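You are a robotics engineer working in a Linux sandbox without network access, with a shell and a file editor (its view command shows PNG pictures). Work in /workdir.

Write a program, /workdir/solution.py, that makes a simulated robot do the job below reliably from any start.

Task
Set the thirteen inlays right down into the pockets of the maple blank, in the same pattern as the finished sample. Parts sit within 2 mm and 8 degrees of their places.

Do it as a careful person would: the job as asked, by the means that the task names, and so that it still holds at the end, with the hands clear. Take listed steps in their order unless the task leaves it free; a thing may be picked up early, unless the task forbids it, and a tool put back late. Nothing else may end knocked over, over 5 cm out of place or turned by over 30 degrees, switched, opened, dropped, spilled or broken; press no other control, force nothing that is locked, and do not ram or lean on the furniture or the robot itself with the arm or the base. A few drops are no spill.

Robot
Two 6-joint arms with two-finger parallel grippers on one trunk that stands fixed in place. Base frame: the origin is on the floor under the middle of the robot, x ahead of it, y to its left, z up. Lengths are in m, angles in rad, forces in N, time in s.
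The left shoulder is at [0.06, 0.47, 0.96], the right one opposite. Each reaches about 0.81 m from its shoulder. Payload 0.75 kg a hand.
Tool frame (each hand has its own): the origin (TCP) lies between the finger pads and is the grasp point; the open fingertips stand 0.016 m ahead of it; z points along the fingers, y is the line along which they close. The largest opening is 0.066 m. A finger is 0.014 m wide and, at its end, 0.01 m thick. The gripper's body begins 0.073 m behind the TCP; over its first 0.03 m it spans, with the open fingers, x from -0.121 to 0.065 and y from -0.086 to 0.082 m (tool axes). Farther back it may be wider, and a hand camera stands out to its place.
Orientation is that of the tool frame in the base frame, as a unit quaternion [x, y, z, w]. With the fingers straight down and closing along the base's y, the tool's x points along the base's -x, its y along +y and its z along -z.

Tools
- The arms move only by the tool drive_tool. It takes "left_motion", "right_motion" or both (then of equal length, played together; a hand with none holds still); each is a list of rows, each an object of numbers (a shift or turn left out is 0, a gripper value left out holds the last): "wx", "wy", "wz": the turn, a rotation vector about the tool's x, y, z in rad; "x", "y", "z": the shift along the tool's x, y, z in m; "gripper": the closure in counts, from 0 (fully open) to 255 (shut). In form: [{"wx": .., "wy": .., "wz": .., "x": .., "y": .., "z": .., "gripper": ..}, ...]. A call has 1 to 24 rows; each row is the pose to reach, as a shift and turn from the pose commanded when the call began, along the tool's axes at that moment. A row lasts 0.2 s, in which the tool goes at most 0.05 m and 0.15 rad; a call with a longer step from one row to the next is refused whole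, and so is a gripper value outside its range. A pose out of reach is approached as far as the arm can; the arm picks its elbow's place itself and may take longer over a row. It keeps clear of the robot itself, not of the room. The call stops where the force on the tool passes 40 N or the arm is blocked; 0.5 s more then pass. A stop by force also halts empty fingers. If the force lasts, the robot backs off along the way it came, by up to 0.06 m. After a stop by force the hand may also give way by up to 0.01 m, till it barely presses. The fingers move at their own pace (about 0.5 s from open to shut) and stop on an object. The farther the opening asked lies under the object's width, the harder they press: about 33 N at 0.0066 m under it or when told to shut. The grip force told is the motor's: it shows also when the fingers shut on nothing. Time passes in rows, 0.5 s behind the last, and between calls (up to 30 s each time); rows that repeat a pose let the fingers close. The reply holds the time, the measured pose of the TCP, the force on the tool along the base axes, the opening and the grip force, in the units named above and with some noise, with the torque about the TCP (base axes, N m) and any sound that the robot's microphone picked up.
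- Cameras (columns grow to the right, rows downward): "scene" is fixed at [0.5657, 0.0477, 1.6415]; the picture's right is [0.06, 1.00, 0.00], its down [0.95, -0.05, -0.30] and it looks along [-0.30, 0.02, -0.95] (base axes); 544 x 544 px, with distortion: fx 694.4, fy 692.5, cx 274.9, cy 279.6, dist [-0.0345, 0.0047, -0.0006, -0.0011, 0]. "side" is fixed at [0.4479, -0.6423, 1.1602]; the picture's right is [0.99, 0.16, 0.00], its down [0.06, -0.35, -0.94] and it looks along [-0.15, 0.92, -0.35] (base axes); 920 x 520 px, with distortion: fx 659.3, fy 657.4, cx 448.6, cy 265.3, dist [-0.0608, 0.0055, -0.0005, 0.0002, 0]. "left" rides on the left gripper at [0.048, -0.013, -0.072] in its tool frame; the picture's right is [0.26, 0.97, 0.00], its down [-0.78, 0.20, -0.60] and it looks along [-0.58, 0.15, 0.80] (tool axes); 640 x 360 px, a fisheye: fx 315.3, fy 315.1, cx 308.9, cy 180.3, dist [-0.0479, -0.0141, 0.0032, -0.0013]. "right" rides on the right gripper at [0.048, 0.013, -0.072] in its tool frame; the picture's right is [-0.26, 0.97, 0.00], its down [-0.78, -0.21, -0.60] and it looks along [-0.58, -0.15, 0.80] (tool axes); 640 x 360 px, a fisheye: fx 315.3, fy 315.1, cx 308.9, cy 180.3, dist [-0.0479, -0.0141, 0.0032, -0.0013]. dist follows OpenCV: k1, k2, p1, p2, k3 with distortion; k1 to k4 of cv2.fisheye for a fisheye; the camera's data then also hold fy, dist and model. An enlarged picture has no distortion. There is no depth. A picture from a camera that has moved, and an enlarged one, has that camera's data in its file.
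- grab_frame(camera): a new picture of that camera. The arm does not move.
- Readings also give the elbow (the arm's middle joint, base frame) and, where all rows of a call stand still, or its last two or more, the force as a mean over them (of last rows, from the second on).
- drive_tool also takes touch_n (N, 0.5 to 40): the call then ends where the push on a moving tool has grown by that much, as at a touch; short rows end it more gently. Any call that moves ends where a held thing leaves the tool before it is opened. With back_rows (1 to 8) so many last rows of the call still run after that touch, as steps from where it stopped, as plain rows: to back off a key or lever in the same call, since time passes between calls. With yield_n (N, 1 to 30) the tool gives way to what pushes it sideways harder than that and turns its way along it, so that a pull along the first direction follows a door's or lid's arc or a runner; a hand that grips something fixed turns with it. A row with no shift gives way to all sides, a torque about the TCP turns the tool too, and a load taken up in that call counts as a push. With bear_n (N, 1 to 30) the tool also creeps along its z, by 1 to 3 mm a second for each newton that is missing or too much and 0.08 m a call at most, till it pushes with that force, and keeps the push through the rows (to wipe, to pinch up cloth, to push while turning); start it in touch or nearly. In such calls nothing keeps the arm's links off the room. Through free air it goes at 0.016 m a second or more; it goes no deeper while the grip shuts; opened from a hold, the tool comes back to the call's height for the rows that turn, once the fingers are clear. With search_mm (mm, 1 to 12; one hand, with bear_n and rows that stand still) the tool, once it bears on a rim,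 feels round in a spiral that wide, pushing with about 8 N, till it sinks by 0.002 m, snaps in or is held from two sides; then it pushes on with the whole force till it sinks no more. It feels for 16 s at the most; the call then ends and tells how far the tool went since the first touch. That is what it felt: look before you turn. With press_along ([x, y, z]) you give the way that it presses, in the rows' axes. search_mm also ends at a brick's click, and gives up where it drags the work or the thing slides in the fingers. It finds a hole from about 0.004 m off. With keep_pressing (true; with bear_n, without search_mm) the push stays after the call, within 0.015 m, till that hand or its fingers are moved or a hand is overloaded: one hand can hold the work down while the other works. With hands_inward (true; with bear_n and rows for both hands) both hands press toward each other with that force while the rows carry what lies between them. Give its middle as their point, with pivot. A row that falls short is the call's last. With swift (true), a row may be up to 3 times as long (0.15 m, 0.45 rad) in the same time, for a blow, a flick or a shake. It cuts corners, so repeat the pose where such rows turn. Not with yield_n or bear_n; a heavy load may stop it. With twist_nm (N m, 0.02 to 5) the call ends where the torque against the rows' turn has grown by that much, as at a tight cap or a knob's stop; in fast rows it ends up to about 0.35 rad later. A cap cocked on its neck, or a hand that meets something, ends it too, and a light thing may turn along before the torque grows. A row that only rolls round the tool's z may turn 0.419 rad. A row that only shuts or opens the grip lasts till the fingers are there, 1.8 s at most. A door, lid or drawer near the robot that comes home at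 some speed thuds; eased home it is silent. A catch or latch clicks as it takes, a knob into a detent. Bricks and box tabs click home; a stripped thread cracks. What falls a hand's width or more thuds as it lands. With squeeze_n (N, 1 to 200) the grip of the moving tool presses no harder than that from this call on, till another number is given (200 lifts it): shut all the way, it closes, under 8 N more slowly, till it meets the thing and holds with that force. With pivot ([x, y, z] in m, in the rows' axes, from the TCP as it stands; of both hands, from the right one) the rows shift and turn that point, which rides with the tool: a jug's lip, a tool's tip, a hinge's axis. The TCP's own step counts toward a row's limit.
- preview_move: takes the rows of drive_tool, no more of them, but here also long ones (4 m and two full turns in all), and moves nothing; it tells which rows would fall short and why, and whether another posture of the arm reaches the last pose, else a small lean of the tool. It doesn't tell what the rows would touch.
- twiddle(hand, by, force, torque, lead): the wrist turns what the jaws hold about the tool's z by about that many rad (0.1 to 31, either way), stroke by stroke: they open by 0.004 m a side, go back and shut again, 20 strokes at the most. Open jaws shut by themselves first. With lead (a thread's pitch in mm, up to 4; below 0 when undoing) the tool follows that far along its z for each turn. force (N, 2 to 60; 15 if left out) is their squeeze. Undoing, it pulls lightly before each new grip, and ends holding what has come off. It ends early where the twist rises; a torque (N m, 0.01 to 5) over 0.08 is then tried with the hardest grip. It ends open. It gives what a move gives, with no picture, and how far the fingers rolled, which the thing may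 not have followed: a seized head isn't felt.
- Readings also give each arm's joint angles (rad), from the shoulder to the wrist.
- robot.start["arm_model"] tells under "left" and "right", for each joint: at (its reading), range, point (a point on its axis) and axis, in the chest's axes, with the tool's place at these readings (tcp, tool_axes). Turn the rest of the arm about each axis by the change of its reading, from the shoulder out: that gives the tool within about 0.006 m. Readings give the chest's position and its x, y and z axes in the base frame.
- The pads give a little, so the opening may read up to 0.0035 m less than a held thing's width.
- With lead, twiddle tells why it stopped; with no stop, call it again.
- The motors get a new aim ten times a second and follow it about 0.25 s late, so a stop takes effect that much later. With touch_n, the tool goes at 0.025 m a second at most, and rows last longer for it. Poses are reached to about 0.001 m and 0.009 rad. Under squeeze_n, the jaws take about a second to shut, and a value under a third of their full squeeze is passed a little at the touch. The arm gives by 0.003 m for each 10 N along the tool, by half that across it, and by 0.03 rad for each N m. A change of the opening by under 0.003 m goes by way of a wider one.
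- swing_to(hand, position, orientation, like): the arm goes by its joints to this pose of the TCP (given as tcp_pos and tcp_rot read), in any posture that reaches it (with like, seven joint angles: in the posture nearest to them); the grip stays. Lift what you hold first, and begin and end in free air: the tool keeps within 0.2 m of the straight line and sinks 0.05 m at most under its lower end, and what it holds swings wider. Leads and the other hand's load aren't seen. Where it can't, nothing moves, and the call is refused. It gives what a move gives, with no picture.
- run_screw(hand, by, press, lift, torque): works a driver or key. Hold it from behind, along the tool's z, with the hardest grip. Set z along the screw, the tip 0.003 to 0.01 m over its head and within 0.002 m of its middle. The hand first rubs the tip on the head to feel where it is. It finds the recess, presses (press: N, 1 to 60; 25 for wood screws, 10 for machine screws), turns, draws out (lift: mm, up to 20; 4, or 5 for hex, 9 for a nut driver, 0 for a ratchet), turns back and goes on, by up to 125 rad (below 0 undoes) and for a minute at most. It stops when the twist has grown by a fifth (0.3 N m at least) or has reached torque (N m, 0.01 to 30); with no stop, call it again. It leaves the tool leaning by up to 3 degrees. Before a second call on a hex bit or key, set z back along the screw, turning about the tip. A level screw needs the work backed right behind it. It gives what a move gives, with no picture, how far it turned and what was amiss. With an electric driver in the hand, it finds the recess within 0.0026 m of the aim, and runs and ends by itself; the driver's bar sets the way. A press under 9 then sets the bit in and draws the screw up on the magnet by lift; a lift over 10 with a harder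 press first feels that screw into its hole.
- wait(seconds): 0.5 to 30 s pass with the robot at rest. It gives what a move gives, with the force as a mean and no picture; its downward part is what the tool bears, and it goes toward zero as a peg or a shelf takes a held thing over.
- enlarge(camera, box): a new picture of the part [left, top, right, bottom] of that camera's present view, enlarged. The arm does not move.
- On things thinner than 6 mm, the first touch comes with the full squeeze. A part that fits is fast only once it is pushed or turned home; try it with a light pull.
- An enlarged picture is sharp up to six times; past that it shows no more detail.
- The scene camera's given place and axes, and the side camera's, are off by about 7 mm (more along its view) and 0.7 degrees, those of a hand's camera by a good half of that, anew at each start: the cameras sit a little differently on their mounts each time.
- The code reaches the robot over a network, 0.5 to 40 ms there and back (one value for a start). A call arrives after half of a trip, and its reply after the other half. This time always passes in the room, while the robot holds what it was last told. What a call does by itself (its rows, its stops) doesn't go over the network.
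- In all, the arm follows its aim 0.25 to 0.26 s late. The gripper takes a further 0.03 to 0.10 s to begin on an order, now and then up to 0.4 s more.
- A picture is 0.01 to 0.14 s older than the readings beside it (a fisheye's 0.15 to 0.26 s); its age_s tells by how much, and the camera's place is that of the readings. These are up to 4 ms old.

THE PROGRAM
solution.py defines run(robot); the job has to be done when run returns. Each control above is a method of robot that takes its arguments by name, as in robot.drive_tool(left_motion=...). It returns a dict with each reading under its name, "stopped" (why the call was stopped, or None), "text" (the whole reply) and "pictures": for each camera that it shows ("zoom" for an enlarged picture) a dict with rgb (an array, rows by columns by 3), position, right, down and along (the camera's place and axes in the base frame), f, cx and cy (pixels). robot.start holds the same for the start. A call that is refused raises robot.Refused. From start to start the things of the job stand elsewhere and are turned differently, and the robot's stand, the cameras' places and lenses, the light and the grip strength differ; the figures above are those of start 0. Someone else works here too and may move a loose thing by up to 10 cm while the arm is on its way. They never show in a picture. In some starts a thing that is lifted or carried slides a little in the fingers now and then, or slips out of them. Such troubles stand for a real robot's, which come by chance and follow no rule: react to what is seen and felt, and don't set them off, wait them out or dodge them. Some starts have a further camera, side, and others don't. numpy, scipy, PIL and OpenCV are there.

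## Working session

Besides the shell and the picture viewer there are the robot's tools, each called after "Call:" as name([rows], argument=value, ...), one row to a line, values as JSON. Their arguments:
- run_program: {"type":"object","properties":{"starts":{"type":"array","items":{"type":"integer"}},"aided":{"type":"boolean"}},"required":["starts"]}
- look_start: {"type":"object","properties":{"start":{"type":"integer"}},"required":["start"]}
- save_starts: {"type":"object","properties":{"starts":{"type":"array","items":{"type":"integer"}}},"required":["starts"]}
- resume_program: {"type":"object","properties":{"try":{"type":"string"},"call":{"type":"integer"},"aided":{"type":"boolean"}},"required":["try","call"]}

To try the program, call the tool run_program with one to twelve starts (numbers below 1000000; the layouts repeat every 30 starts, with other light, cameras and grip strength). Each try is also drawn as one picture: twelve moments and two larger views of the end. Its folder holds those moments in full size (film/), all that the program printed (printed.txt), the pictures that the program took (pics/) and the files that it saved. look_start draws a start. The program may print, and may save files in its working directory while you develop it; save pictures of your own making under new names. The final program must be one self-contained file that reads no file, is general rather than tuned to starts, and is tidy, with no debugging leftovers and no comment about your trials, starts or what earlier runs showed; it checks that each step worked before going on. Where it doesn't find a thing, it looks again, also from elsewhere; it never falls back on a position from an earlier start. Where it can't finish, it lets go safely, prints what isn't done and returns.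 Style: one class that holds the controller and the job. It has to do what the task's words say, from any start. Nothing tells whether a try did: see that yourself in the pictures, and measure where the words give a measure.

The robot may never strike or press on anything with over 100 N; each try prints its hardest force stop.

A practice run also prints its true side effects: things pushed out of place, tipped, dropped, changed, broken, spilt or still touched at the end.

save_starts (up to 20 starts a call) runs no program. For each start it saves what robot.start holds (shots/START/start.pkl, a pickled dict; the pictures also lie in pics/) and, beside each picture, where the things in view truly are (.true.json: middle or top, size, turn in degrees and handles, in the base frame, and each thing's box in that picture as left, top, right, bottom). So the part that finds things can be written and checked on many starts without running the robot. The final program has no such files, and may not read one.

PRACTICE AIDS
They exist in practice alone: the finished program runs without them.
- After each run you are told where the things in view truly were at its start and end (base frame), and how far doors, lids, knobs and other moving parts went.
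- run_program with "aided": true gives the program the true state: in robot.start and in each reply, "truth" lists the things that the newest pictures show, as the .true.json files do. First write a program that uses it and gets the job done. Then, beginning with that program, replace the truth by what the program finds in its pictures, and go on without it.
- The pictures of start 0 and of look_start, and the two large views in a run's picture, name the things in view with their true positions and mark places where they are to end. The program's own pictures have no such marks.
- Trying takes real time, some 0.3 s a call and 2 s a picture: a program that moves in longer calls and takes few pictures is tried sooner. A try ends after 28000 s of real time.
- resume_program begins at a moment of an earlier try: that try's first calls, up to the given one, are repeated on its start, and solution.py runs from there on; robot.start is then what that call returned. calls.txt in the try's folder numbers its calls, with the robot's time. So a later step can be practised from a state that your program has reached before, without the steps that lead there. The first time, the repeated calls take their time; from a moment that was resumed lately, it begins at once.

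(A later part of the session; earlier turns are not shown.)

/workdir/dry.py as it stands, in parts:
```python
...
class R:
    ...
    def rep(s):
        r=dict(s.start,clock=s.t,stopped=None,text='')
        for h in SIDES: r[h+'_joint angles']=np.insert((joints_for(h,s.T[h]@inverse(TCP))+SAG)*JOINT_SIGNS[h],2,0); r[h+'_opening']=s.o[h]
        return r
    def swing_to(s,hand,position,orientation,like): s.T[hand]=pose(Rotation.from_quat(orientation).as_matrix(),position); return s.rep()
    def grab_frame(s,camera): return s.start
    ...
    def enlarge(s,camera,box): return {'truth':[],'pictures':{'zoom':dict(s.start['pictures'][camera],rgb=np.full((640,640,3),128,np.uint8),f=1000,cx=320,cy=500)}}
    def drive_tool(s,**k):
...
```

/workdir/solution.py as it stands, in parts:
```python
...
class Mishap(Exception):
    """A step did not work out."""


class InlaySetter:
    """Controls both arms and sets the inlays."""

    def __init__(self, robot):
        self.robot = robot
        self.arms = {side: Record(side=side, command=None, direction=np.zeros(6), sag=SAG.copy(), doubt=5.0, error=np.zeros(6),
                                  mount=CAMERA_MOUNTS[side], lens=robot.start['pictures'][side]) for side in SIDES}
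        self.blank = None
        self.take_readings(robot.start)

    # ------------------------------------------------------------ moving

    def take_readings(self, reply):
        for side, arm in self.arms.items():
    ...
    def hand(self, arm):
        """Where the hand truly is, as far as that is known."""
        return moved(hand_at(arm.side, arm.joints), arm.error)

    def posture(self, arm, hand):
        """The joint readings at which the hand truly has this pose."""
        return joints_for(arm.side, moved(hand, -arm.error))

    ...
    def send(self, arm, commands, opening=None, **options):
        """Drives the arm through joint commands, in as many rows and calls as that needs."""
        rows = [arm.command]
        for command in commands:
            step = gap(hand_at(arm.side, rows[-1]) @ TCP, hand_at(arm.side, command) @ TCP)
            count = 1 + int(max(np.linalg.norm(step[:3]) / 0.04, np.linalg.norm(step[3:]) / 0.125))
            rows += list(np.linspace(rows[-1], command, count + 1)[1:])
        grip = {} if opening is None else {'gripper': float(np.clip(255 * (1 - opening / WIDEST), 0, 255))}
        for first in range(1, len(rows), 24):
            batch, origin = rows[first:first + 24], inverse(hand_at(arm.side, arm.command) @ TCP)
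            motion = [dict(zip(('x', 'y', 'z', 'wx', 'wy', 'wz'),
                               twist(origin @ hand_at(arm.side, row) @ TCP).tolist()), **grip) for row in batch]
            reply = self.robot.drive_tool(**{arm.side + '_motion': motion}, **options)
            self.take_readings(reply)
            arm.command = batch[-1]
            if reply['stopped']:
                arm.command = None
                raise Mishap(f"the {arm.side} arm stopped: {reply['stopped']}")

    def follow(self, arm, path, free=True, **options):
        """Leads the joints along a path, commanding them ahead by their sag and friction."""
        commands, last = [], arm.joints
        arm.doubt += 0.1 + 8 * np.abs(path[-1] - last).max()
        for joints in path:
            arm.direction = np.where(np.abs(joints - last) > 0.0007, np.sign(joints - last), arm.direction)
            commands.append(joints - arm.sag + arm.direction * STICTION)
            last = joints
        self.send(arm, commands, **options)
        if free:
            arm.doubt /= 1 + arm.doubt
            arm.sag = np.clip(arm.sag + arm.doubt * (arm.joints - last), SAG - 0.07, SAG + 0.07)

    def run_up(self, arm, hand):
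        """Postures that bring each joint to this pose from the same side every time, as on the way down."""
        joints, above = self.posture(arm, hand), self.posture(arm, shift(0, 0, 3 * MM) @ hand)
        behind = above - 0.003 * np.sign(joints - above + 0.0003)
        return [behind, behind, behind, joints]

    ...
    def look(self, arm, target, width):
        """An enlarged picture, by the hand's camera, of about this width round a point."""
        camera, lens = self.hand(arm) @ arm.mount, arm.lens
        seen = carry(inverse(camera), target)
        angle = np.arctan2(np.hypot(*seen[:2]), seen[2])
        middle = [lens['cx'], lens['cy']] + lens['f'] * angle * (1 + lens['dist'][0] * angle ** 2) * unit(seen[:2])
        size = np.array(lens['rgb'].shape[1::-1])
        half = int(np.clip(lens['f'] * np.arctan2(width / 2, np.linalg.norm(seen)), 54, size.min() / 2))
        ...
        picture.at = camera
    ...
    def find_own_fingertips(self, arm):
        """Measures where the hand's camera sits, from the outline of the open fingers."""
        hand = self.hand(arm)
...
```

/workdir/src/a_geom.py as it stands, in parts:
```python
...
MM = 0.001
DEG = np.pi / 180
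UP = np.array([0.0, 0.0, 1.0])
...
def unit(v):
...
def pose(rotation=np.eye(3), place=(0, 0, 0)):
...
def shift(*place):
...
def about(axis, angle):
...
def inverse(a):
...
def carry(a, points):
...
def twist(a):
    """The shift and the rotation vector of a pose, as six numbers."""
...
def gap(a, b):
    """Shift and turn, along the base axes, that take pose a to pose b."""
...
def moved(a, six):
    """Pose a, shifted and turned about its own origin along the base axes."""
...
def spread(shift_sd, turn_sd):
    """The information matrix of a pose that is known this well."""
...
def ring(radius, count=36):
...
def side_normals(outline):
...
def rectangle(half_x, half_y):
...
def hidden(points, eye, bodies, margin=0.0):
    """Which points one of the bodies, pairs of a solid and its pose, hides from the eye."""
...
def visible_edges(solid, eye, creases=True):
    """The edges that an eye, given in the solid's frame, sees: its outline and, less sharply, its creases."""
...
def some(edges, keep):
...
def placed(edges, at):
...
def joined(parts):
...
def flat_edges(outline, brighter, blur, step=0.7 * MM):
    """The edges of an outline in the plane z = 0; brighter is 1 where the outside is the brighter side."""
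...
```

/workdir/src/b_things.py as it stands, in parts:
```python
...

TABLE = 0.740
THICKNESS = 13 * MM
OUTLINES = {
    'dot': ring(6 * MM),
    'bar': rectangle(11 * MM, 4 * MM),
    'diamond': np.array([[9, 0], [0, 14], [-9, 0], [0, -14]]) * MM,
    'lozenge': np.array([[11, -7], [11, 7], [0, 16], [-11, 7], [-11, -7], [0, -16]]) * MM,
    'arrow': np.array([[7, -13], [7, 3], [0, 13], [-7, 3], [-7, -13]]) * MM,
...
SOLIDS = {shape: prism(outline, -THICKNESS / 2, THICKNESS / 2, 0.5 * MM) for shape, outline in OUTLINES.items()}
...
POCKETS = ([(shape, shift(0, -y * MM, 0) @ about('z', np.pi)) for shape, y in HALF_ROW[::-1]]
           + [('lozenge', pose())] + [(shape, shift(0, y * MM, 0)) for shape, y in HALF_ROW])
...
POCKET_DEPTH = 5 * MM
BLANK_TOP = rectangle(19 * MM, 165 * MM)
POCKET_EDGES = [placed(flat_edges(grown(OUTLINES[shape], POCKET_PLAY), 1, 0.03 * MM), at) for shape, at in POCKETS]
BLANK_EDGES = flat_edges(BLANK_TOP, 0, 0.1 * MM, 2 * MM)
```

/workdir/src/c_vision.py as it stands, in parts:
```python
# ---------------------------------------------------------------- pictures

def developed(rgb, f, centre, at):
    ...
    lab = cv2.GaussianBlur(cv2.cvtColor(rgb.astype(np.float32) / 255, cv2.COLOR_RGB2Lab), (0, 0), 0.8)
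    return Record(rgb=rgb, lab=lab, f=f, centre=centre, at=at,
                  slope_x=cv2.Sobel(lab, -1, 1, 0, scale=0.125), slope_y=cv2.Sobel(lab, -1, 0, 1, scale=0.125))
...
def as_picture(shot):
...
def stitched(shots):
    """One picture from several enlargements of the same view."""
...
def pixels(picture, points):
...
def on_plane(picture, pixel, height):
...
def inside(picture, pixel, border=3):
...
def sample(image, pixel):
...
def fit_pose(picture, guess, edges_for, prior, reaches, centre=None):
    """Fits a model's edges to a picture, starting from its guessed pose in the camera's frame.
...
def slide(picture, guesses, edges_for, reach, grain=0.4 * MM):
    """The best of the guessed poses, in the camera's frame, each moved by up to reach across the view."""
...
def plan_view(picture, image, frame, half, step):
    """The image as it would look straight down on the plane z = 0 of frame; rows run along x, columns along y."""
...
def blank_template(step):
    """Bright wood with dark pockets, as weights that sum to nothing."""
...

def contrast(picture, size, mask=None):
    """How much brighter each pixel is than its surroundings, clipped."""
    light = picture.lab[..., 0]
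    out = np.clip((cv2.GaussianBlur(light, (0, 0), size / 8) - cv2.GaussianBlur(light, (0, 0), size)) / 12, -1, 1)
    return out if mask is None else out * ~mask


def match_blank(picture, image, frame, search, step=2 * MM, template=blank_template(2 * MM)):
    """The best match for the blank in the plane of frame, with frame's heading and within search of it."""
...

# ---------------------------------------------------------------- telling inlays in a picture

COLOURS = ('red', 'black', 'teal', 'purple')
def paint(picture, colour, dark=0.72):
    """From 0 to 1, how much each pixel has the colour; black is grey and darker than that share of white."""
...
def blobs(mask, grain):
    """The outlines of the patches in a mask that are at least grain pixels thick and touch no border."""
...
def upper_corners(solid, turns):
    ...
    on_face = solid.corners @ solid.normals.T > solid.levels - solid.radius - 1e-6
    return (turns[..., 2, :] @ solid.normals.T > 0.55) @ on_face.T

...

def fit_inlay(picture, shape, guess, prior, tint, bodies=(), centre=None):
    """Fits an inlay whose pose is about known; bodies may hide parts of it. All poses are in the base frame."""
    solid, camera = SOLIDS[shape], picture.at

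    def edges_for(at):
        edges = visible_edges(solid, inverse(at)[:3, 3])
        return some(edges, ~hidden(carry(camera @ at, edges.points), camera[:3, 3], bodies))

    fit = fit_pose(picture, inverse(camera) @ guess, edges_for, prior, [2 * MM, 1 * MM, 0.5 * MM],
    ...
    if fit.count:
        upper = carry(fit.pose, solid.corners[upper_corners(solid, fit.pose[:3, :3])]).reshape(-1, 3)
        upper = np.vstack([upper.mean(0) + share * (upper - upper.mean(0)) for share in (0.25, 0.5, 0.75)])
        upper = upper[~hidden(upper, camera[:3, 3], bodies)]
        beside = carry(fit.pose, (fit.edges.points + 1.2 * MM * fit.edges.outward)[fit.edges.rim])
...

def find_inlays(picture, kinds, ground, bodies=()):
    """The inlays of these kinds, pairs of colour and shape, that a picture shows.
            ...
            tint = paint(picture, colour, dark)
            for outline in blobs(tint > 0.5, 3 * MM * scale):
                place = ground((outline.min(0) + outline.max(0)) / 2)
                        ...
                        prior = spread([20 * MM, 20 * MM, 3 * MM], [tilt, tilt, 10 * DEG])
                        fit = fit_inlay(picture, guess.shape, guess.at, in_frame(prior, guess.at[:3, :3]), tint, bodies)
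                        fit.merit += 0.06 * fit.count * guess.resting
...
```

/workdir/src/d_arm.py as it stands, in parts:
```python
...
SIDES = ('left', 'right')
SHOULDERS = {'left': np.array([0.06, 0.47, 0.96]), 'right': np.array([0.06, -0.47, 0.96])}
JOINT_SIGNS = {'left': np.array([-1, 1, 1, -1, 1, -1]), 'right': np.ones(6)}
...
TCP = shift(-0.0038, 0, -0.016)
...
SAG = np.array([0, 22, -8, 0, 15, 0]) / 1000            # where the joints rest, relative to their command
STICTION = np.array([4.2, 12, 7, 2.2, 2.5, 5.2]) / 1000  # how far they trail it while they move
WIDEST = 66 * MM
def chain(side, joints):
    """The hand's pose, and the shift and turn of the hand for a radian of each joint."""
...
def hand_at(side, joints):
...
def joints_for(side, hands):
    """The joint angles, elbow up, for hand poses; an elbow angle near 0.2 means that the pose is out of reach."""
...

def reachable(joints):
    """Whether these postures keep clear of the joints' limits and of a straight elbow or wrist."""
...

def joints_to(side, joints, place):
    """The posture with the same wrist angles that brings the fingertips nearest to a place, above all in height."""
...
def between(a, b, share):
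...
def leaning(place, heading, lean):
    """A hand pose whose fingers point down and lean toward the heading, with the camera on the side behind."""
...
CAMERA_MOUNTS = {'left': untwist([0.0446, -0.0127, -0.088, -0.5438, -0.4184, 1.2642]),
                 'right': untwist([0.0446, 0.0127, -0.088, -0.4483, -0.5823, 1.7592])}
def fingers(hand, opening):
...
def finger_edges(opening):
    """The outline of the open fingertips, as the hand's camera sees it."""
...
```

View /tmp/m.png

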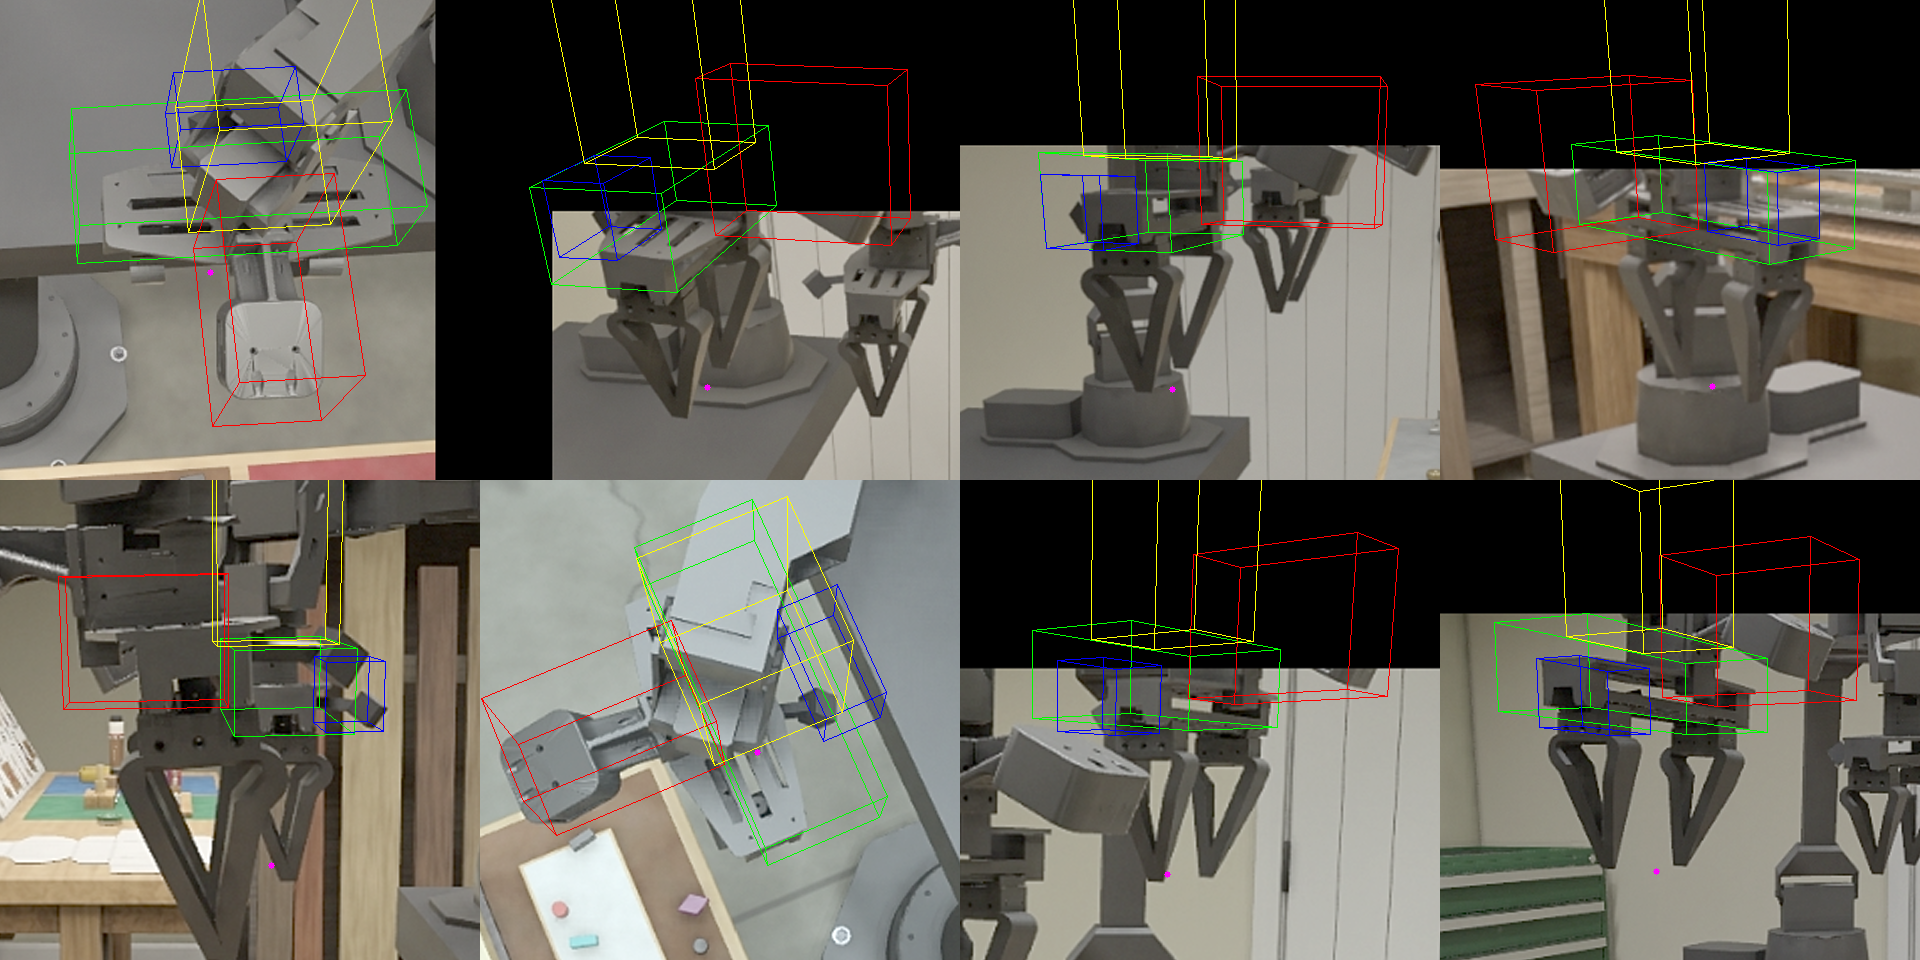

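```bash
cd /workdir; python3 - <<'E'
s=open('src/b_things.py').read()
s=s.replace("BLANK_EDGES = flat_edges(BLANK_TOP, 0, 0.1 * MM, 2 * MM)","""BLANK_EDGES = flat_edges(BLANK_TOP, 0, 0.1 * MM, 2 * MM)
BLANK_EDGES.rim[:] = False
SEATS = [at @ shift(0, 0, THICKNESS / 2 - POCKET_DEPTH) for _, at in POCKETS]
BOARD_OUTLINE = rectangle(41 * MM, 180 * MM)""")
s=s.replace("TABLE = 0.740\n","TABLE, BOARD_HEIGHT, BLANK_HEIGHT, SAMPLE_HEIGHT = 0.740, 0.747, 0.788, 0.808\n")
open('src/b_things.py','w').write(s)
s=open('src/d_arm.py').read()
a=s.index("def reachable"); b=s.index("def joints_to")
s=s[:a]+'''def strain(joints):
    """How near postures come to the joints' limits or to a straight elbow or wrist; infinite if too near."""
    hard = np.array([[-1.9, -1.2, 0.62, -2.8, 0.3, -2.85], [1.9, 1.12, 2.8, 2.8, 2.05, 2.85]])
    soft = np.array([[-1.6, -0.9, 0.9, -2.2, 0.55, -2.3], [1.6, 1.0, 2.5, 2.2, 1.8, 2.3]])
    shares = np.maximum((joints[..., None, :] - soft) / (hard - soft), 0).max(-2)
    return np.where(shares.max(-1) < 1, 0.6 * (shares ** 2).sum(-1), np.inf)


'''+s[b:]
open('src/d_arm.py','w').write(s)
s=open('src/c_vision.py').read()
s=s.replace("return Record(rgb=rgb, lab=lab, f=f, centre=centre, at=at,","return Record(rgb=rgb, lab=lab, f=f, centre=centre, at=at, bodies=[], free=rgb.any(-1),")
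s=s.replace("def contrast(picture, size, mask=None):","def contrast(picture, size):").replace("""    out = np.clip((cv2.GaussianBlur(light, (0, 0), size / 8) - cv2.GaussianBlur(light, (0, 0), size)) / 12, -1, 1)
    return out if mask is None else out * ~mask""","""    out = np.clip((cv2.GaussianBlur(light, (0, 0), size / 8) - cv2.GaussianBlur(light, (0, 0), size)) / 12, -1, 1)
    return out * picture.free""")
a=s.index("def match_blank"); b=s.index("# ---------------------------------------------------------------- telling")
s=s[:a]+'''def match_row(picture, image, frame, search, turns, step=2 * MM, template=blank_template(2 * MM)):
    """The best match for the row of pockets in the plane of frame, within search of it and for these turns."""
    half = (np.array(template.shape) - 1) / 2 * step + np.round(np.array(search) / step) * step
    matches = []
    for turned in (frame @ about('z', angle) for angle in turns):
        scores = cv2.matchTemplate(plan_view(picture, image, turned, half, step), template, cv2.TM_CCORR)
        best = np.array(np.unravel_index(scores.argmax(), scores.shape)) - (np.array(scores.shape) - 1) / 2
        matches.append((scores.max() / np.abs(template).sum(), turned @ shift(best * step, 0)))
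    return max(matches, key=lambda match: match[0])


def block(picture, bodies):
    """Notes bodies, pairs of a solid and its pose, that stand in the way of the view."""
    mask = picture.free.astype(np.uint8)
    for solid, at in bodies:
        hull = cv2.convexHull(np.clip(pixels(picture, carry(at, solid.corners)), -1e4, 1e4).astype(np.int32))
        cv2.fillConvexPoly(mask, hull, 0)
        cv2.polylines(mask, [hull], True, 0, 1 + int(picture.f * 0.015))
    picture.bodies, picture.free = picture.bodies + bodies, mask > 0


'''+s[b:]
s=s.replace("def fit_inlay(picture, shape, guess, prior, tint, bodies=(), centre=None):","def fit_inlay(picture, shape, guess, prior, tint, centre=None, lowest=-np.inf):")
s=s.replace('''"""Fits an inlay whose pose is about known; bodies may hide parts of it. All poses are in the base frame."""
    solid, camera = SOLIDS[shape], picture.at''','''"""Fits an inlay whose pose in the base frame is about known, by its edges above the height lowest."""
    solid, camera, bodies = SOLIDS[shape], picture.at, picture.bodies''')
s=s.replace("""        return some(edges, ~hidden(carry(camera @ at, edges.points), camera[:3, 3], bodies))
""","""        points = carry(camera @ at, edges.points)
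        return some(edges, ~hidden(points, camera[:3, 3], bodies) & (points[:, 2] > lowest))
""")
s=s.replace("def find_inlays(picture, kinds, ground, bodies=()):","def find_inlays(picture, kinds, ground):").replace("guess.at[:3, :3]), tint, bodies)","guess.at[:3, :3]), tint)")
s=s.replace("blobs(tint > 0.5, 3 * MM * scale)","blobs((tint > 0.5) & picture.free, 3 * MM * scale)")
s=s.replace("""    return (turns[..., 2, :] @ solid.normals.T > 0.55) @ on_face.T""","""    upward = turns[..., 2, :] @ solid.normals.T
    return (upward >= np.minimum(0.55, upward.max(-1, keepdims=True))) @ on_face.T""")
s=s.replace(".reshape(-1, 3)\n        upper = np.vstack","\n        upper = np.vstack")
open('src/c_vision.py','w').write(s)
E
cat > src/e_plan.py <<'E'
# ---------------------------------------------------------------- room for the hand

MAP_CORNER, MAP_SIZE, MAP_MARGINS = np.array([0.0, -0.7]), (1000, 1400), (1, 3, 6)
BODY_BOXES = [((-34, 34), (-88, 88), (-135, -87)), ((-127, -30), (-28, 28), (-175, -100)),
              ((30, 63), (-28, 28), (-125, -80)), ((-42, 42), (-42, 42), (-260, -135))]
BODY_CORNERS = np.array([corner for box in BODY_BOXES for corner in itertools.product(*box)]) * MM
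BODY_POINTS = np.array([(x, y, z) for xs, ys, zs in BODY_BOXES for z in zs
                        for x in np.linspace(*xs, 6) for y in np.linspace(*ys, 2 + (ys[1] - ys[0]) // 14)]) * MM


def finger_points(opening):
    """Points on both fingers, the tips taken a little longer than they are."""
    return np.array([(across * min(5 + 0.34 * back, 28), sign * (opening / MM / 2 + out), 1 - back)
                     for back in (0, 2, 4, 6, 9, 12, 16, 20, 26, 33, 42, 54, 70, 87)
                     for out in (0.085 * back, min(1.4 + 0.45 * back, 30))
                     for across in (-1, -0.5, 0, 0.5, 1) for sign in (-1, 1)]) * MM


def height_maps(things):
    """Maps of how high things, each given by its corners, stand on the table: one for each margin round them."""
    maps = np.full((len(MAP_MARGINS), *MAP_SIZE), TABLE, np.float32)
    for corners in sorted(things, key=lambda corners: corners[:, 2].max()):
        hull = cv2.convexHull(np.round((corners[:, :2] - MAP_CORNER) / MM)[:, ::-1].astype(np.int32))
        for heights, margin in zip(maps, MAP_MARGINS):
            cv2.fillConvexPoly(heights, hull, corners[:, 2].max())
            cv2.polylines(heights, [hull], True, corners[:, 2].max(), 2 * margin - 1)
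    return maps


def intrusion(maps, hands, points):
    """How deep, at most, the points of a hand lie in each map, for each of the hand's poses."""
    places = points @ np.swapaxes(hands[:, :3, :3], 1, 2) + hands[:, None, :3, 3]
    cells = np.clip(np.round((places[..., :2] - MAP_CORNER) / MM).astype(int), 0, np.array(MAP_SIZE) - 1)
    return (maps[:, cells[..., 0], cells[..., 1]] - places[..., 2]).max(-1)


def crowding(maps, hands, width, opening):
    """A cost for how closely the hand, open or shut on that width, comes to things; infinite if it strikes them."""
    points = np.vstack([BODY_POINTS, finger_points(opening), finger_points(width)[:120]])
    tight, near, wide = np.maximum(intrusion(maps, hands, points), 0) / MM
    return np.where(tight < 2.5, 1.5 * tight + 0.3 * np.minimum(near, 4) + 0.1 * np.minimum(wide, 4), np.inf)


def box(outline, at, top):
    return np.c_[carry(at, np.c_[outline, np.zeros(len(outline))])[:, :2], np.full(len(outline), top)]


# ---------------------------------------------------------------- grasps

# The ways to pinch each shape from the side: the hand's heading in degrees, and a cost for pinching corners.
PINCHES = {'dot': [(0, 0)],
           'bar': [(0, 0), (90, 0.3)],
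           'diamond': [(57.3, 0), (-57.3, 0), (0, 4), (90, 3)],
           'lozenge': [(90, 0), (39.3, 0.2), (-39.3, 0.2), (0, 4)],
           'arrow': [(90, 0), (-90, 0), (0, 1.2), (180, 1.2)]}
SPINS = {shape: np.array([about('z', 2 * np.pi * k / count) for k in range(count)])
         for shape, count in (('dot', 24), ('bar', 2), ('diamond', 2), ('lozenge', 2), ('arrow', 1))}
SYMMETRIES = {shape: np.concatenate([spins, spins @ about('y', np.pi)]) for shape, spins in SPINS.items()}
TOPPLING = {shape: np.arctan2((outline * side_normals(outline)).sum(1).min(), THICKNESS / 2)
            for shape, outline in OUTLINES.items()}


def grasps_for(shape):
    """Poses of the hand in the inlay's frame; those that set leave the part free that goes into the pocket."""
    rows, middle = [], shift(0, -3 * MM * (shape == 'arrow'), 0)
    for heading, cost in PINCHES[shape]:
        frame = (middle if abs(heading) == 90 else pose()) @ about('z', heading * DEG)
        width = np.ptp(OUTLINES[shape] @ frame[:2, 1])
        for lean in np.arange(-90, 91, 6) * DEG:
            if abs(lean) < 58 * DEG:
                tip = np.array([5 * np.sin(lean), 0, 5 * abs(np.sin(lean)) - 0.5]) * MM
                rows.append((frame @ leaning(tip, 0, lean), width, cost, True))
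            rows += [(frame @ leaning([0, 0, 0], 0, lean) @ shift(0, 0, ahead), width, cost + extra, False)
                     for ahead, extra in ((1 * MM, 0), (-1.5 * MM, 0.4)) if abs(lean) > 28 * DEG]
    rows += [(middle @ about('z', way) @ about('x', np.pi / 2), THICKNESS, 0.5, False)
             for way in np.arange(1 if shape == 'dot' else 24) * 15 * DEG]
    return Record(**dict(zip(('hands', 'widths', 'costs', 'sets'), map(np.array, zip(*rows)))))


GRASPS = {shape: grasps_for(shape) for shape in OUTLINES}


def lowest(shape, poses):
    """The height of an inlay's lowest point."""
    solid = SOLIDS[shape]
    return (poses[..., 2, :3] @ solid.corners.T).min(-1) + poses[..., 2, 3] - solid.radius


def slant(hands):
    """The angle between the fingers and straight down."""
    return np.arccos(np.clip(-hands[..., 2, 2], -1, 1))


def way_in(hand):
    """The direction from which the fingers come over a thing: from above, as far as their pads allow."""
    return unit(UP - hand[:3, 1] * hand[2, 1])
E
cat > src/m_job.py <<'E'
# ---------------------------------------------------------------- the job

ZERO_SD = np.array([1.0, 0.3, 0.5, 2.2, 2.2, 2.0]) * DEG    # how far the joints' readings may be off
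FLEX_SD = np.r_[np.full(3, 0.7 * MM), np.full(3, 0.4 * DEG)]  # what else is off, and changes with the posture
SQUEEZE = 25
ORDER = ('bar', 'diamond', 'dot', 'lozenge', 'arrow')


class Mishap(Exception):
    """A step did not work out."""


class InlaySetter:
    """Controls both arms and sets the inlays.

    A Kalman filter holds the errors of both arms (joint zeros and flex) and the place of the blank; each picture
    of the blank from a hand's camera improves them.
    """

    def __init__(self, robot):
        self.robot = robot
        self.arms = {side: Record(side=side, zeros=slice(12 * k, 12 * k + 6), flex=slice(12 * k + 6, 12 * k + 12),
                                  joints=None, command=None, direction=np.zeros(6), doubt=5.0, parked=False, held=None,
                                  mount=CAMERA_MOUNTS[side], lens=robot.start['pictures'][side])
                     for k, side in enumerate(SIDES)}
        self.state = np.zeros(27)
        self.variance = np.diag(np.r_[ZERO_SD, FLEX_SD, ZERO_SD, FLEX_SD, 0, 0, 0] ** 2)
        self.bench = self.board = self.sample = self.scene_fix = None
        self.colours = [None] * len(POCKETS)
        self.loose, self.done = [], set()
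        self.failures = np.zeros(len(POCKETS))
        self.take_readings(robot.start)

    # ------------------------------------------------------------ where things are

    def take_readings(self, reply):
        for side, arm in self.arms.items():
            joints = np.array(reply[side + '_joint angles'])[[0, 1, 3, 4, 5, 6]] * JOINT_SIGNS[side]
            if arm.joints is not None:
                kept = np.exp(-np.abs(joints - arm.joints).max() / 0.3)
                self.state[arm.flex] *= kept
                self.variance[arm.flex] *= kept
                self.variance[:, arm.flex] *= kept
                self.variance[arm.flex, arm.flex] += np.diag(FLEX_SD ** 2) * (1 - kept ** 2)
            arm.joints, arm.opening = joints, reply[side + '_opening']

    def hand(self, arm):
        """Where the hand truly is, as far as that is known."""
        return moved(hand_at(arm.side, arm.joints + self.state[arm.zeros]), self.state[arm.flex])

    def posture(self, arm, hand):
        """The joint readings at which the hand truly has this pose."""
        return joints_for(arm.side, moved(hand, -self.state[arm.flex])) - self.state[arm.zeros]

    def effort(self, arm, hands):
        return strain(joints_for(arm.side, hands) - self.state[arm.zeros])

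    @property
    def blank(self):
        return shift(self.state[24:26], BLANK_HEIGHT) @ about('z', self.state[26])

    def doubt_blank(self, place_sd, turn_sd):
        self.variance[24:, 24:] += np.diag([place_sd, place_sd, turn_sd]) ** 2

    def assume_blank(self, at):
        self.state[24:] = twist(at)[[0, 1, 5]]
        self.doubt_blank(15 * MM, 1.5 * DEG)

    def room(self, without=None):
        """Height maps of all that the hand has to keep clear of."""
        things = [box(rectangle(0.1, 0.7), shift(0.1, 0, 0), 0.845),
                  box(rectangle(0.2, 0.15), self.bench @ shift(0, 0.41, 0), 0.8),
                  box(rectangle(0.1, 0.3), self.bench @ shift(0.29, 0.3, 0), 0.95),
                  box(rectangle(27 * MM, 186 * MM), self.blank, TABLE + 10 * MM),
                  box(rectangle(19 * MM, 186 * MM), self.blank, BLANK_HEIGHT)]
        if self.sample is not None:
            things.append(box(rectangle(24 * MM, 170 * MM), self.sample, SAMPLE_HEIGHT))
        if self.board is not None:
            things.append(box(BOARD_OUTLINE, self.board, BOARD_HEIGHT - 1 * MM))
        things += [carry(self.blank @ SEATS[k], SOLIDS[POCKETS[k][0]].corners) for k in self.done]
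        things += [carry(inlay.pose, SOLIDS[inlay.shape].corners) for inlay in self.loose if inlay is not without]
        return height_maps(things)

    def floor_at(self, place):
        """The height of what a loose inlay at this place lies on."""
        if (np.abs(carry(inverse(self.blank), place)[:2]) < [20 * MM, 186 * MM]).all():
            return BLANK_HEIGHT
        if self.board is not None and (np.abs(carry(inverse(self.board), place)[:2]) < BOARD_OUTLINE.max(0)).all():
            return BOARD_HEIGHT
        return TABLE

    # ------------------------------------------------------------ moving

    def send(self, arm, commands, opening=None, **options):
        """Drives the arm through joint commands, in as many rows and calls as that needs."""
        rows = [arm.command]
        for command in commands:
            step = gap(hand_at(arm.side, rows[-1]) @ TCP, hand_at(arm.side, command) @ TCP)
            count = 1 + int(max(np.linalg.norm(step[:3]) / 0.04, np.linalg.norm(step[3:]) / 0.125))
            rows += list(np.linspace(rows[-1], command, count + 1)[1:])
        grip = {} if opening is None else {'gripper': float(np.clip(255 * (1 - opening / WIDEST), 0, 255))}
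        for first in range(1, len(rows), 24):
            batch, origin = rows[first:first + 24], inverse(hand_at(arm.side, arm.command) @ TCP)
            motion = [dict(zip(('x', 'y', 'z', 'wx', 'wy', 'wz'),
                               twist(origin @ hand_at(arm.side, row) @ TCP).tolist()), **grip) for row in batch]
            reply = self.robot.drive_tool(**{arm.side + '_motion': motion}, **options)
            self.take_readings(reply)
            arm.command = batch[-1]
            if reply['stopped']:
                arm.command, arm.doubt = arm.joints, 5.0
                raise Mishap(f"the {arm.side} arm stopped: {reply['stopped']}")

    def follow(self, arm, path, free=True, **options):
        """Leads the joints along a path, commanding them ahead by their sag and friction.

        Rows are relative, so what the joints miss in free air is put down to the command that the next rows start from.
        """
        commands, last = [], arm.joints
        arm.doubt += 0.1 + 8 * np.abs(path[-1] - last).max()
        for joints in path:
            arm.direction = np.where(np.abs(joints - last) > 0.0007, np.sign(joints - last), arm.direction)
            commands.append(joints - SAG + arm.direction * STICTION)
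            last = joints
        self.send(arm, commands, **options)
        if free:
            arm.doubt /= 1 + arm.doubt
            arm.command = arm.command + arm.doubt * (arm.joints - last)

    def line(self, arm, end, step=8 * MM):
        start = self.hand(arm)
        span = gap(start, end)
        count = 1 + int(max(np.linalg.norm(span[:3]) / step, np.linalg.norm(span[3:]) / (6 * step)))
        return [self.posture(arm, between(start, end, (k + 1) / count)) for k in range(count)]

    def run_up(self, arm, hand):
        """Postures that bring each joint to this pose from the same side every time, as on the way down."""
        joints, above = self.posture(arm, hand), self.posture(arm, shift(3 * MM * way_in(hand)) @ hand)
        behind = above - 0.003 * np.sign(joints - above + 0.0003)
        return [behind, behind, behind, joints, joints]

    def settle(self, arm, hand, within, tries=4, **options):
        """Brings the hand to a pose nearby, again and again till it is within these bounds of it."""
        for _ in range(tries):
            self.follow(arm, self.line(arm, shift(3 * MM * way_in(hand)) @ hand)[:-1] + self.run_up(arm, hand), **options)
            if np.linalg.norm(gap(hand, self.hand(arm))[:3]) < within:
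                break

    def withdraw(self, arm, distance, **options):
        hand = self.hand(arm)
        self.follow(arm, self.line(arm, shift(distance * way_in(hand)) @ hand, 4 * MM), **options)

    def travel(self, arm, hand, **options):
        """Takes the hand to a pose, in a bow over whatever lies between; the other arm makes way first."""
        for other in self.arms.values():
            if other is not arm:
                self.park(other)
        arm.parked = False
        start, end = arm.joints, self.posture(arm, hand)
        a, b = hand_at(arm.side, start)[:3, 3], hand_at(arm.side, end)[:3, 3]
        count = 1 + int(max(np.linalg.norm(b - a) / 0.035, np.abs(end - start)[3:].sum() / 0.16))
        top, maps = max(a[2], b[2], 0.83 * (count > 3)), self.room()
        points = np.vstack([BODY_POINTS, finger_points(max(arm.opening, options.get('opening', 0)))])
        for _ in range(3):
            path = [joints_to(arm.side, start + (end - start) * share, np.r_[(a + (b - a) * share)[:2], top])
                    for share in np.arange(count + 1) / count]
            hands = np.array([hand_at(arm.side, joints + self.state[arm.zeros]) for joints in path])
            lack = intrusion(maps, hands, points).max() + (28 * MM if count > 3 else 8 * MM)
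            if lack < 1 * MM:
                break
            top += lack
        self.follow(arm, path[:1] + path + self.run_up(arm, hand), **options)

    def park(self, arm):
        """Takes the arm up and back, out of the other arm's way and out of the scene camera's view."""
        if arm.parked:
            return
        hand = self.hand(arm)
        if hand[2, 3] < 0.9:
            self.follow(arm, [joints_to(arm.side, arm.joints, np.r_[hand[:2, 3], 0.93])] * 2)
        joints = joints_for(arm.side, leaning([0.25, 0.85 * SHOULDERS[arm.side][1], 1.0], 0, 0))
        tool = hand_at(arm.side, joints) @ TCP
        self.take_readings(self.robot.swing_to(
            hand=arm.side, position=tool[:3, 3].tolist(),
            orientation=Rotation.from_matrix(tool[:3, :3]).as_quat().tolist(),
            like=np.insert(joints * JOINT_SIGNS[arm.side], 2, 0).tolist()))
        arm.command, arm.direction, arm.doubt, arm.parked = joints, np.zeros(6), 5.0, True

    def set_fingers(self, arm, opening, **options):
        self.send(arm, [arm.command], opening=opening, **options)

    def widest_opening(self, maps, hand, width, choices):
        """The widest of these openings beyond the width that brings the fingers no nearer to anything."""
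        depths = [max(intrusion(maps, hand[None], finger_points(width + extra))[1, 0], 0) for extra in choices]
        return width + max(extra for extra, depth in zip(choices, depths) if depth < depths[0] + 0.5 * MM)

    # ------------------------------------------------------------ looking

    def look(self, arm, target, width):
        """An enlarged picture, by the hand's camera, of about this width round a point."""
        hand, lens = self.hand(arm), arm.lens
        seen = carry(inverse(hand @ arm.mount), target)
        angle = np.arctan2(np.hypot(*seen[:2]), seen[2])
        middle = [lens['cx'], lens['cy']] + lens['f'] * angle * (1 + lens['dist'][0] * angle ** 2) * unit(seen[:2])
        size = np.array(lens['rgb'].shape[1::-1])
        half = int(np.clip(lens['f'] * np.arctan2(width / 2, np.linalg.norm(seen)), 54, size.min() / 2))
        middle = np.clip(middle, half, size - half).astype(int)
        reply = self.robot.enlarge(camera=arm.side, box=np.r_[middle - half, middle + half].tolist())
        picture = as_picture(reply['pictures']['zoom'])
        picture.at = hand @ arm.mount
        block(picture, fingers(hand, arm.held.width + 0.2 * MM if arm.held else arm.opening))
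        return picture

    def view(self, target, distance, width, arms=None, heading=None, lean=10 * DEG):
        """Takes a hand's camera to where it sees a point past the fingers, and returns the arm and the picture."""
        maps, options = self.room(), []
        headings, leans = (grid.ravel() for grid in np.meshgrid(np.arange(-8, 9) * 15 * DEG, np.arange(-2, 8) * 7 * DEG))
        for arm in arms or self.arms.values():
            ahead = shift(-arm.mount[:3, 3] - distance * unit([-0.3, -arm.mount[1, 3] / 0.1, 1]))
            hands = np.array([leaning(target, *angles) @ ahead for angles in zip(headings, leans)])
            costs = self.effort(arm, hands) + 2 * (leans - lean) ** 2 + 0.2 * arm.parked
            costs += 0.05 * headings ** 2 if heading is None else 0.5 * (1 - np.cos(headings - heading))
            depths = intrusion(maps, hands, np.vstack([BODY_POINTS, finger_points(40 * MM)]))[-1]
            costs += np.where(depths < -10 * MM, 0, np.inf)
            options.append((costs.min(), arm, hands[costs.argmin()]))
        cost, arm, hand = min(options, key=lambda option: option[0])
        if np.isinf(cost):
            if distance > 0.3:
                raise Mishap('no hand can look there')
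            return self.view(target, distance + 0.025, width, arms, heading, lean)
        self.travel(arm, hand, opening=40 * MM)
        return arm, self.look(arm, target, width)

    def overview(self):
        """A picture of the bench by the scene camera, put together from enlargements."""
        for arm in self.arms.values():
            self.park(arm)
        whole, side, shots = as_picture(self.robot.start['pictures']['scene']), 190, []
        region = pixels(whole, box(rectangle(0.21, 0.28), self.bench @ shift(-0.01, 0, 0), TABLE)).astype(np.float32)
        size = np.array(whole.rgb.shape[1::-1])
        low, high = np.clip(region.min(0), 0, size - side), np.clip(region.max(0), side, size) - side
        counts = 1 + np.ceil(np.maximum(high - low, 0) / (side - 6)).astype(int)
        for corner in itertools.product(*(np.linspace(*ends).astype(int) for ends in zip(low, high, counts))):
            tile = (rectangle(side / 2, side / 2) + corner + side / 2).astype(np.float32)
            if cv2.intersectConvexConvex(region, tile)[0] > 0:
                reply = self.robot.enlarge(camera='scene', box=np.r_[corner, np.add(corner, side)].tolist())
                shots.append(reply['pictures']['zoom'])
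        picture = stitched(shots)
        if self.scene_fix is None:
            score, at = match_row(picture, contrast(picture, 25), self.blank, (0.03, 0.03), np.arange(-8, 9) * 0.3 * DEG)
            self.scene_fix = self.blank @ inverse(at) if score > 0.4 else None
        if self.scene_fix is not None:
            picture.at = self.scene_fix @ picture.at
        return picture

    def sweep(self, targets):
        """Pictures of the bench: first by the scene camera, then by the hands, from over each of these points."""
        yield self.overview()
        for target in targets():
            yield self.view(target, 0.22, 0.3)[1]

    def find_own_fingertips(self, arm):
        """Measures where the hand's camera sits, from the outline of the open fingers."""
        given, edges = inverse(CAMERA_MOUNTS[arm.side]), finger_edges(arm.opening)
        picture = self.look(arm, carry(self.hand(arm), [0, 0, -0.01]), 0.12)
        guess = slide(picture, [shift(0, 0, z * MM) @ given for z in (0, -4, 4, -8, 8)], lambda _: edges, 14 * MM,
                      0.6 * MM)
        fit = fit_pose(picture, guess, lambda _: edges, spread(8 * MM, 0.1 * DEG), [2 * MM, 1 * MM, 0.5 * MM], given)
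        if fit.support > 0.6:
            arm.mount = inverse(fit.at)
        return fit.support > 0.6

    def fit_blank(self, arm, picture, pocket, reach=4 * MM, guess=None):
        """Fits the blank round a pocket and learns from that; returns whether it was found."""
        near = shift(POCKETS[pocket][1][:3, 3])
        expected = inverse(picture.at) @ self.blank @ near
        start = expected if guess is None else inverse(picture.at) @ guess @ near
        eye, parts = carry(near, inverse(start)[:3, 3]), [BLANK_EDGES]
        for k, (shape, _) in enumerate(POCKETS):
            edges = placed(visible_edges(SOLIDS[shape], carry(inverse(SEATS[k]), eye)), SEATS[k])
            edges.blur += 0.15 * MM
            parts.append(some(edges, edges.points[:, 2] > 0.5 * MM) if k in self.done else POCKET_EDGES[k])
        model = joined(parts)
        model = some(model, ~hidden(model.points, eye, [(SOLIDS[POCKETS[k][0]], SEATS[k]) for k in self.done], -0.4 * MM))
        model = placed(model, inverse(near))
        bodies = [(solid, inverse(picture.at) @ at) for solid, at in picture.bodies]

        def edges_for(at):
            return some(model, ~hidden(carry(at, model.points), np.zeros(3), bodies, 0.7 * MM))

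        tries = [shift(unit(start[:3, 3]) * reach * share) @ start for share in (0, -0.5, 0.5, -1, 1)]
        fit = fit_pose(picture, slide(picture, tries, edges_for, reach, 0.6 * MM), edges_for, spread(reach, 6 * reach),
                       [0.6 * reach, 2 * MM, 1 * MM, 0.5 * MM], start)
        if fit.support < 0.5 or fit.count < 30:
            return False
        self.learn(arm, self.blank @ near, twist(inverse(expected) @ fit.at), fit.information)
        picture.at = self.hand(arm) @ arm.mount
        picture.bodies = [(solid, picture.at @ at) for solid, at in bodies]
        return True

    def learn(self, arm, spot, surprise, information):
        """Updates the filter: a spot of the blank was seen off its expected pose by surprise, in its own axes."""
        hand, joint_rates = chain(arm.side, arm.joints + self.state[arm.zeros])
        lever, rates = np.eye(6), np.zeros((6, 27))
        lever[:3, 3:] = np.cross(np.eye(3), spot[:3, 3] - hand[:3, 3]).T
        rates[:, arm.zeros], rates[:, arm.flex] = -lever @ joint_rates, -lever
        rates[:, 24:] = np.c_[np.eye(6)[:, :2], np.r_[np.cross(UP, spot[:3, 3] - self.blank[:3, 3]), UP]]
        rates = np.kron(np.eye(2), spot[:3, :3].T) @ rates
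        noise = np.linalg.inv(information + spread(0.05, 0.5)) + np.linalg.inv(spread(0.25 * MM, 0.2 * DEG))
        if surprise @ np.linalg.solve(rates @ self.variance @ rates.T + noise, surprise) > 25:
            self.doubt_blank(np.linalg.norm(surprise[:2]), abs(surprise[5]))
        gain = self.variance @ rates.T @ np.linalg.inv(rates @ self.variance @ rates.T + noise)
        self.state += gain @ surprise
        self.variance -= gain @ rates @ self.variance

    def sight_blank(self, arm, pocket, search, turn_range):
        """Looks for the blank from well above a pocket, and learns from it; returns whether it was found."""
        _, picture = self.view(carry(self.blank, POCKETS[pocket][1][:3, 3]), 0.2, 0.3, [arm], heading=0)
        score, at = match_row(picture, contrast(picture, 25), self.blank, (search, search),
                              np.arange(-turn_range, turn_range, 0.7 * DEG))
        return score > 0.2 and self.fit_blank(arm, picture, pocket, 8 * MM, at)

    def find_blank(self):
        """Finds the blank anywhere on the bench, by the fixed cameras or else by the hands."""
        for arm in self.arms.values():
            self.park(arm)
        middle, turns = shift(0.55, 0, BLANK_HEIGHT), np.arange(-30, 31) * DEG
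        for camera in ('scene', 'side', 'left', 'right'):
            if camera in SIDES:
                picture = self.view(carry(middle, [0, 0.2 * SHOULDERS[camera][1], 0]), 0.3, 0.6, [self.arms[camera]])[1]
            elif camera in self.robot.start['pictures']:
                picture = as_picture(self.robot.grab_frame(camera=camera)['pictures'][camera])
            else:
                continue
            size = 11 * MM * picture.f / np.linalg.norm(picture.at[:3, 3] - middle[:3, 3])
            score, at = match_row(picture, contrast(picture, size), middle, (0.2, 0.25), turns)
            if score > 0.45:
                return self.assume_blank(at)
        raise Mishap('the blank is not in sight')

    def calibrate(self, arm):
        """Measures the arm's errors on the blank, from afar and then closely in several postures."""
        outer = len(POCKETS) - 2 if arm.side == 'left' else 1
        inner, inward = (outer + 6) // 2, -np.sign(SHOULDERS[arm.side][1])
        for place in ([0.4, -0.14 * inward, 0.93], [0.45, -0.1 * inward, 0.9], [0.36, -0.2 * inward, 0.96]):
            self.travel(arm, leaning(place, 0, 0.3), opening=WIDEST)
            if self.find_own_fingertips(arm):
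                break
        if not any(self.sight_blank(arm, pocket, 0.05, 8 * DEG) for pocket in (inner, outer, 6)):
            raise Mishap(f'the {arm.side} hand does not see the blank')
        for pocket, heading, lean in ((inner, 0.7, 0.2), (outer, 1.7, 0), (outer, -0.6, 0.1), (inner, 0.4, 0.7)):
            _, picture = self.view(carry(self.blank, POCKETS[pocket][1][:3, 3]), 0.135, 0.13, [arm], heading * inward, lean)
            self.fit_blank(arm, picture, pocket, 12 * MM)

    def read_sample(self, picture):
        """Reads the colours of those inlays of the sample that the picture shows."""
        tints = np.array([paint(picture, colour, 0.8) for colour in COLOURS])
        frame, search, turns = shift(0.11, 0, SAMPLE_HEIGHT - BLANK_HEIGHT) @ self.blank, (0.06, 0.12), np.arange(-25, 26)
        if self.sample is not None:
            frame, search, turns = self.sample, (0.015, 0.015), np.arange(-3, 4)
        score, at = match_row(picture, (1 - 2 * tints.max(0)) * picture.free, frame, search, turns * DEG)
        if score < 0.25:
            return
        self.sample = at
        for k, (_, pocket) in enumerate(POCKETS):
            spots = pixels(picture, carry(at @ pocket, np.c_[ring(1.5 * MM, 8), np.zeros(8)]))
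            if inside(picture, spots).all() and sample(picture.free.astype(np.float32), spots).min() > 0.9:
                shares = np.array([sample(tint, spots).mean() for tint in tints])
                if shares.max() > 0.7 and shares.sum() - shares.max() < 0.3:
                    self.colours[k] = COLOURS[shares.argmax()]

    def learn_pattern(self):
        def targets():
            for k in (3, 9, 1, 11, 6, 0, 12, 4, 8):
                if None in self.colours[max(k - 2, 0):k + 3]:
                    guess = shift(0.11, 0, 0.02) @ self.blank if self.sample is None else self.sample
                    yield carry(guess, POCKETS[k][1][:3, 3])

        pictures = []
        for picture in self.sweep(targets):
            self.read_sample(picture)
            pictures.append(picture)
            if None not in self.colours:
                return pictures[0]
        raise Mishap('the pattern of the sample cannot be read')

    def kind(self, pocket):
        return self.colours[pocket], POCKETS[pocket][0]

    def find_board(self, picture):
        """Finds the felt board as the place where its outline holds the most white."""
        lab, frame = picture.lab, shift(-0.1, 0, BOARD_HEIGHT - BLANK_HEIGHT) @ self.bench
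        white = ((np.hypot(lab[..., 1], lab[..., 2]) < 14) & (lab[..., 0] > 0.75 * np.percentile(lab[..., 0], 97)))
        template = np.pad(np.ones((38, 177), np.float32), 4, constant_values=-2)
        score, at = match_row(picture, white.astype(np.float32), frame, (0.12, 0.12), np.arange(-30, 31) * DEG,
                              template=template)
        if score > 0.4:
            self.board = at

    def ground(self, picture, pixel):
        """Where the middle of a loose inlay seen at this pixel would be, or None if none can be there."""
        if self.sample is not None:
            for height in (SAMPLE_HEIGHT, SAMPLE_HEIGHT - 20 * MM):
                if (np.abs(carry(inverse(self.sample), on_plane(picture, pixel, height))[:2]) < [0.022, 0.17]).all():
                    return None
        for height in (BLANK_HEIGHT, BOARD_HEIGHT, TABLE):
            place = on_plane(picture, pixel, height + THICKNESS / 2)
            if self.floor_at(place) >= height:
                break
        x, y, _ = carry(inverse(self.bench), place)
        taken = any(np.linalg.norm(place - carry(self.blank, SEATS[k][:3, 3])) < 11 * MM for k in self.done)
        return place if -0.215 < x < 0.2 and -0.25 < y < 0.26 and not taken else None

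    def note_inlays(self, picture, near=None, radius=np.inf):
        """Finds the loose inlays in a picture, or those near a point, and brings the list of them up to date."""
        def ground(pixel):
            place = self.ground(picture, pixel)
            return place if place is None or near is None or np.linalg.norm((place - near)[:2]) < radius else None

        found = find_inlays(picture, sorted({self.kind(k) for k in range(len(POCKETS))}), ground)
        self.loose = found + [old for old in self.loose
                              if all(np.linalg.norm(old.pose[:3, 3] - new.pose[:3, 3]) > 12 * MM for new in found)]
        return found

    def candidates(self, pocket):
        """The loose inlays for this pocket and for the others of its kind, and those pockets, from right to left."""
        pockets = [k for k in range(len(POCKETS)) if k not in self.done and self.kind(k) == self.kind(pocket)]
        inlays = sorted((inlay for inlay in self.loose if (inlay.colour, inlay.shape) == self.kind(pocket)),
                        key=lambda inlay: -inlay.support)[:len(pockets)]
        return sorted(inlays, key=lambda inlay: inlay.pose[1, 3]), pockets

    def survey(self, first=None, thorough=False):
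        """Lists the loose inlays anew; if thorough, it goes on with the hands till there is one for each pocket."""
        def targets():
            for y, xs in ((0.15, (-0.15, -0.06, 0.04)), (0, (0.04, -0.06, -0.15)), (-0.15, (-0.15, -0.06, 0.04))):
                yield from (carry(self.bench, [x, y, TABLE - BLANK_HEIGHT]) for x in xs)

        self.loose = []
        for count, picture in enumerate([first] if first else self.sweep(targets)):
            if count == 0:
                self.find_board(picture)
            self.note_inlays(picture)
            lists = [self.candidates(k) for k in range(len(POCKETS)) if k not in self.done]
            if not thorough or all(len(inlays) == len(pockets) for inlays, pockets in lists):
                break
E
```

```text
(no output)
```

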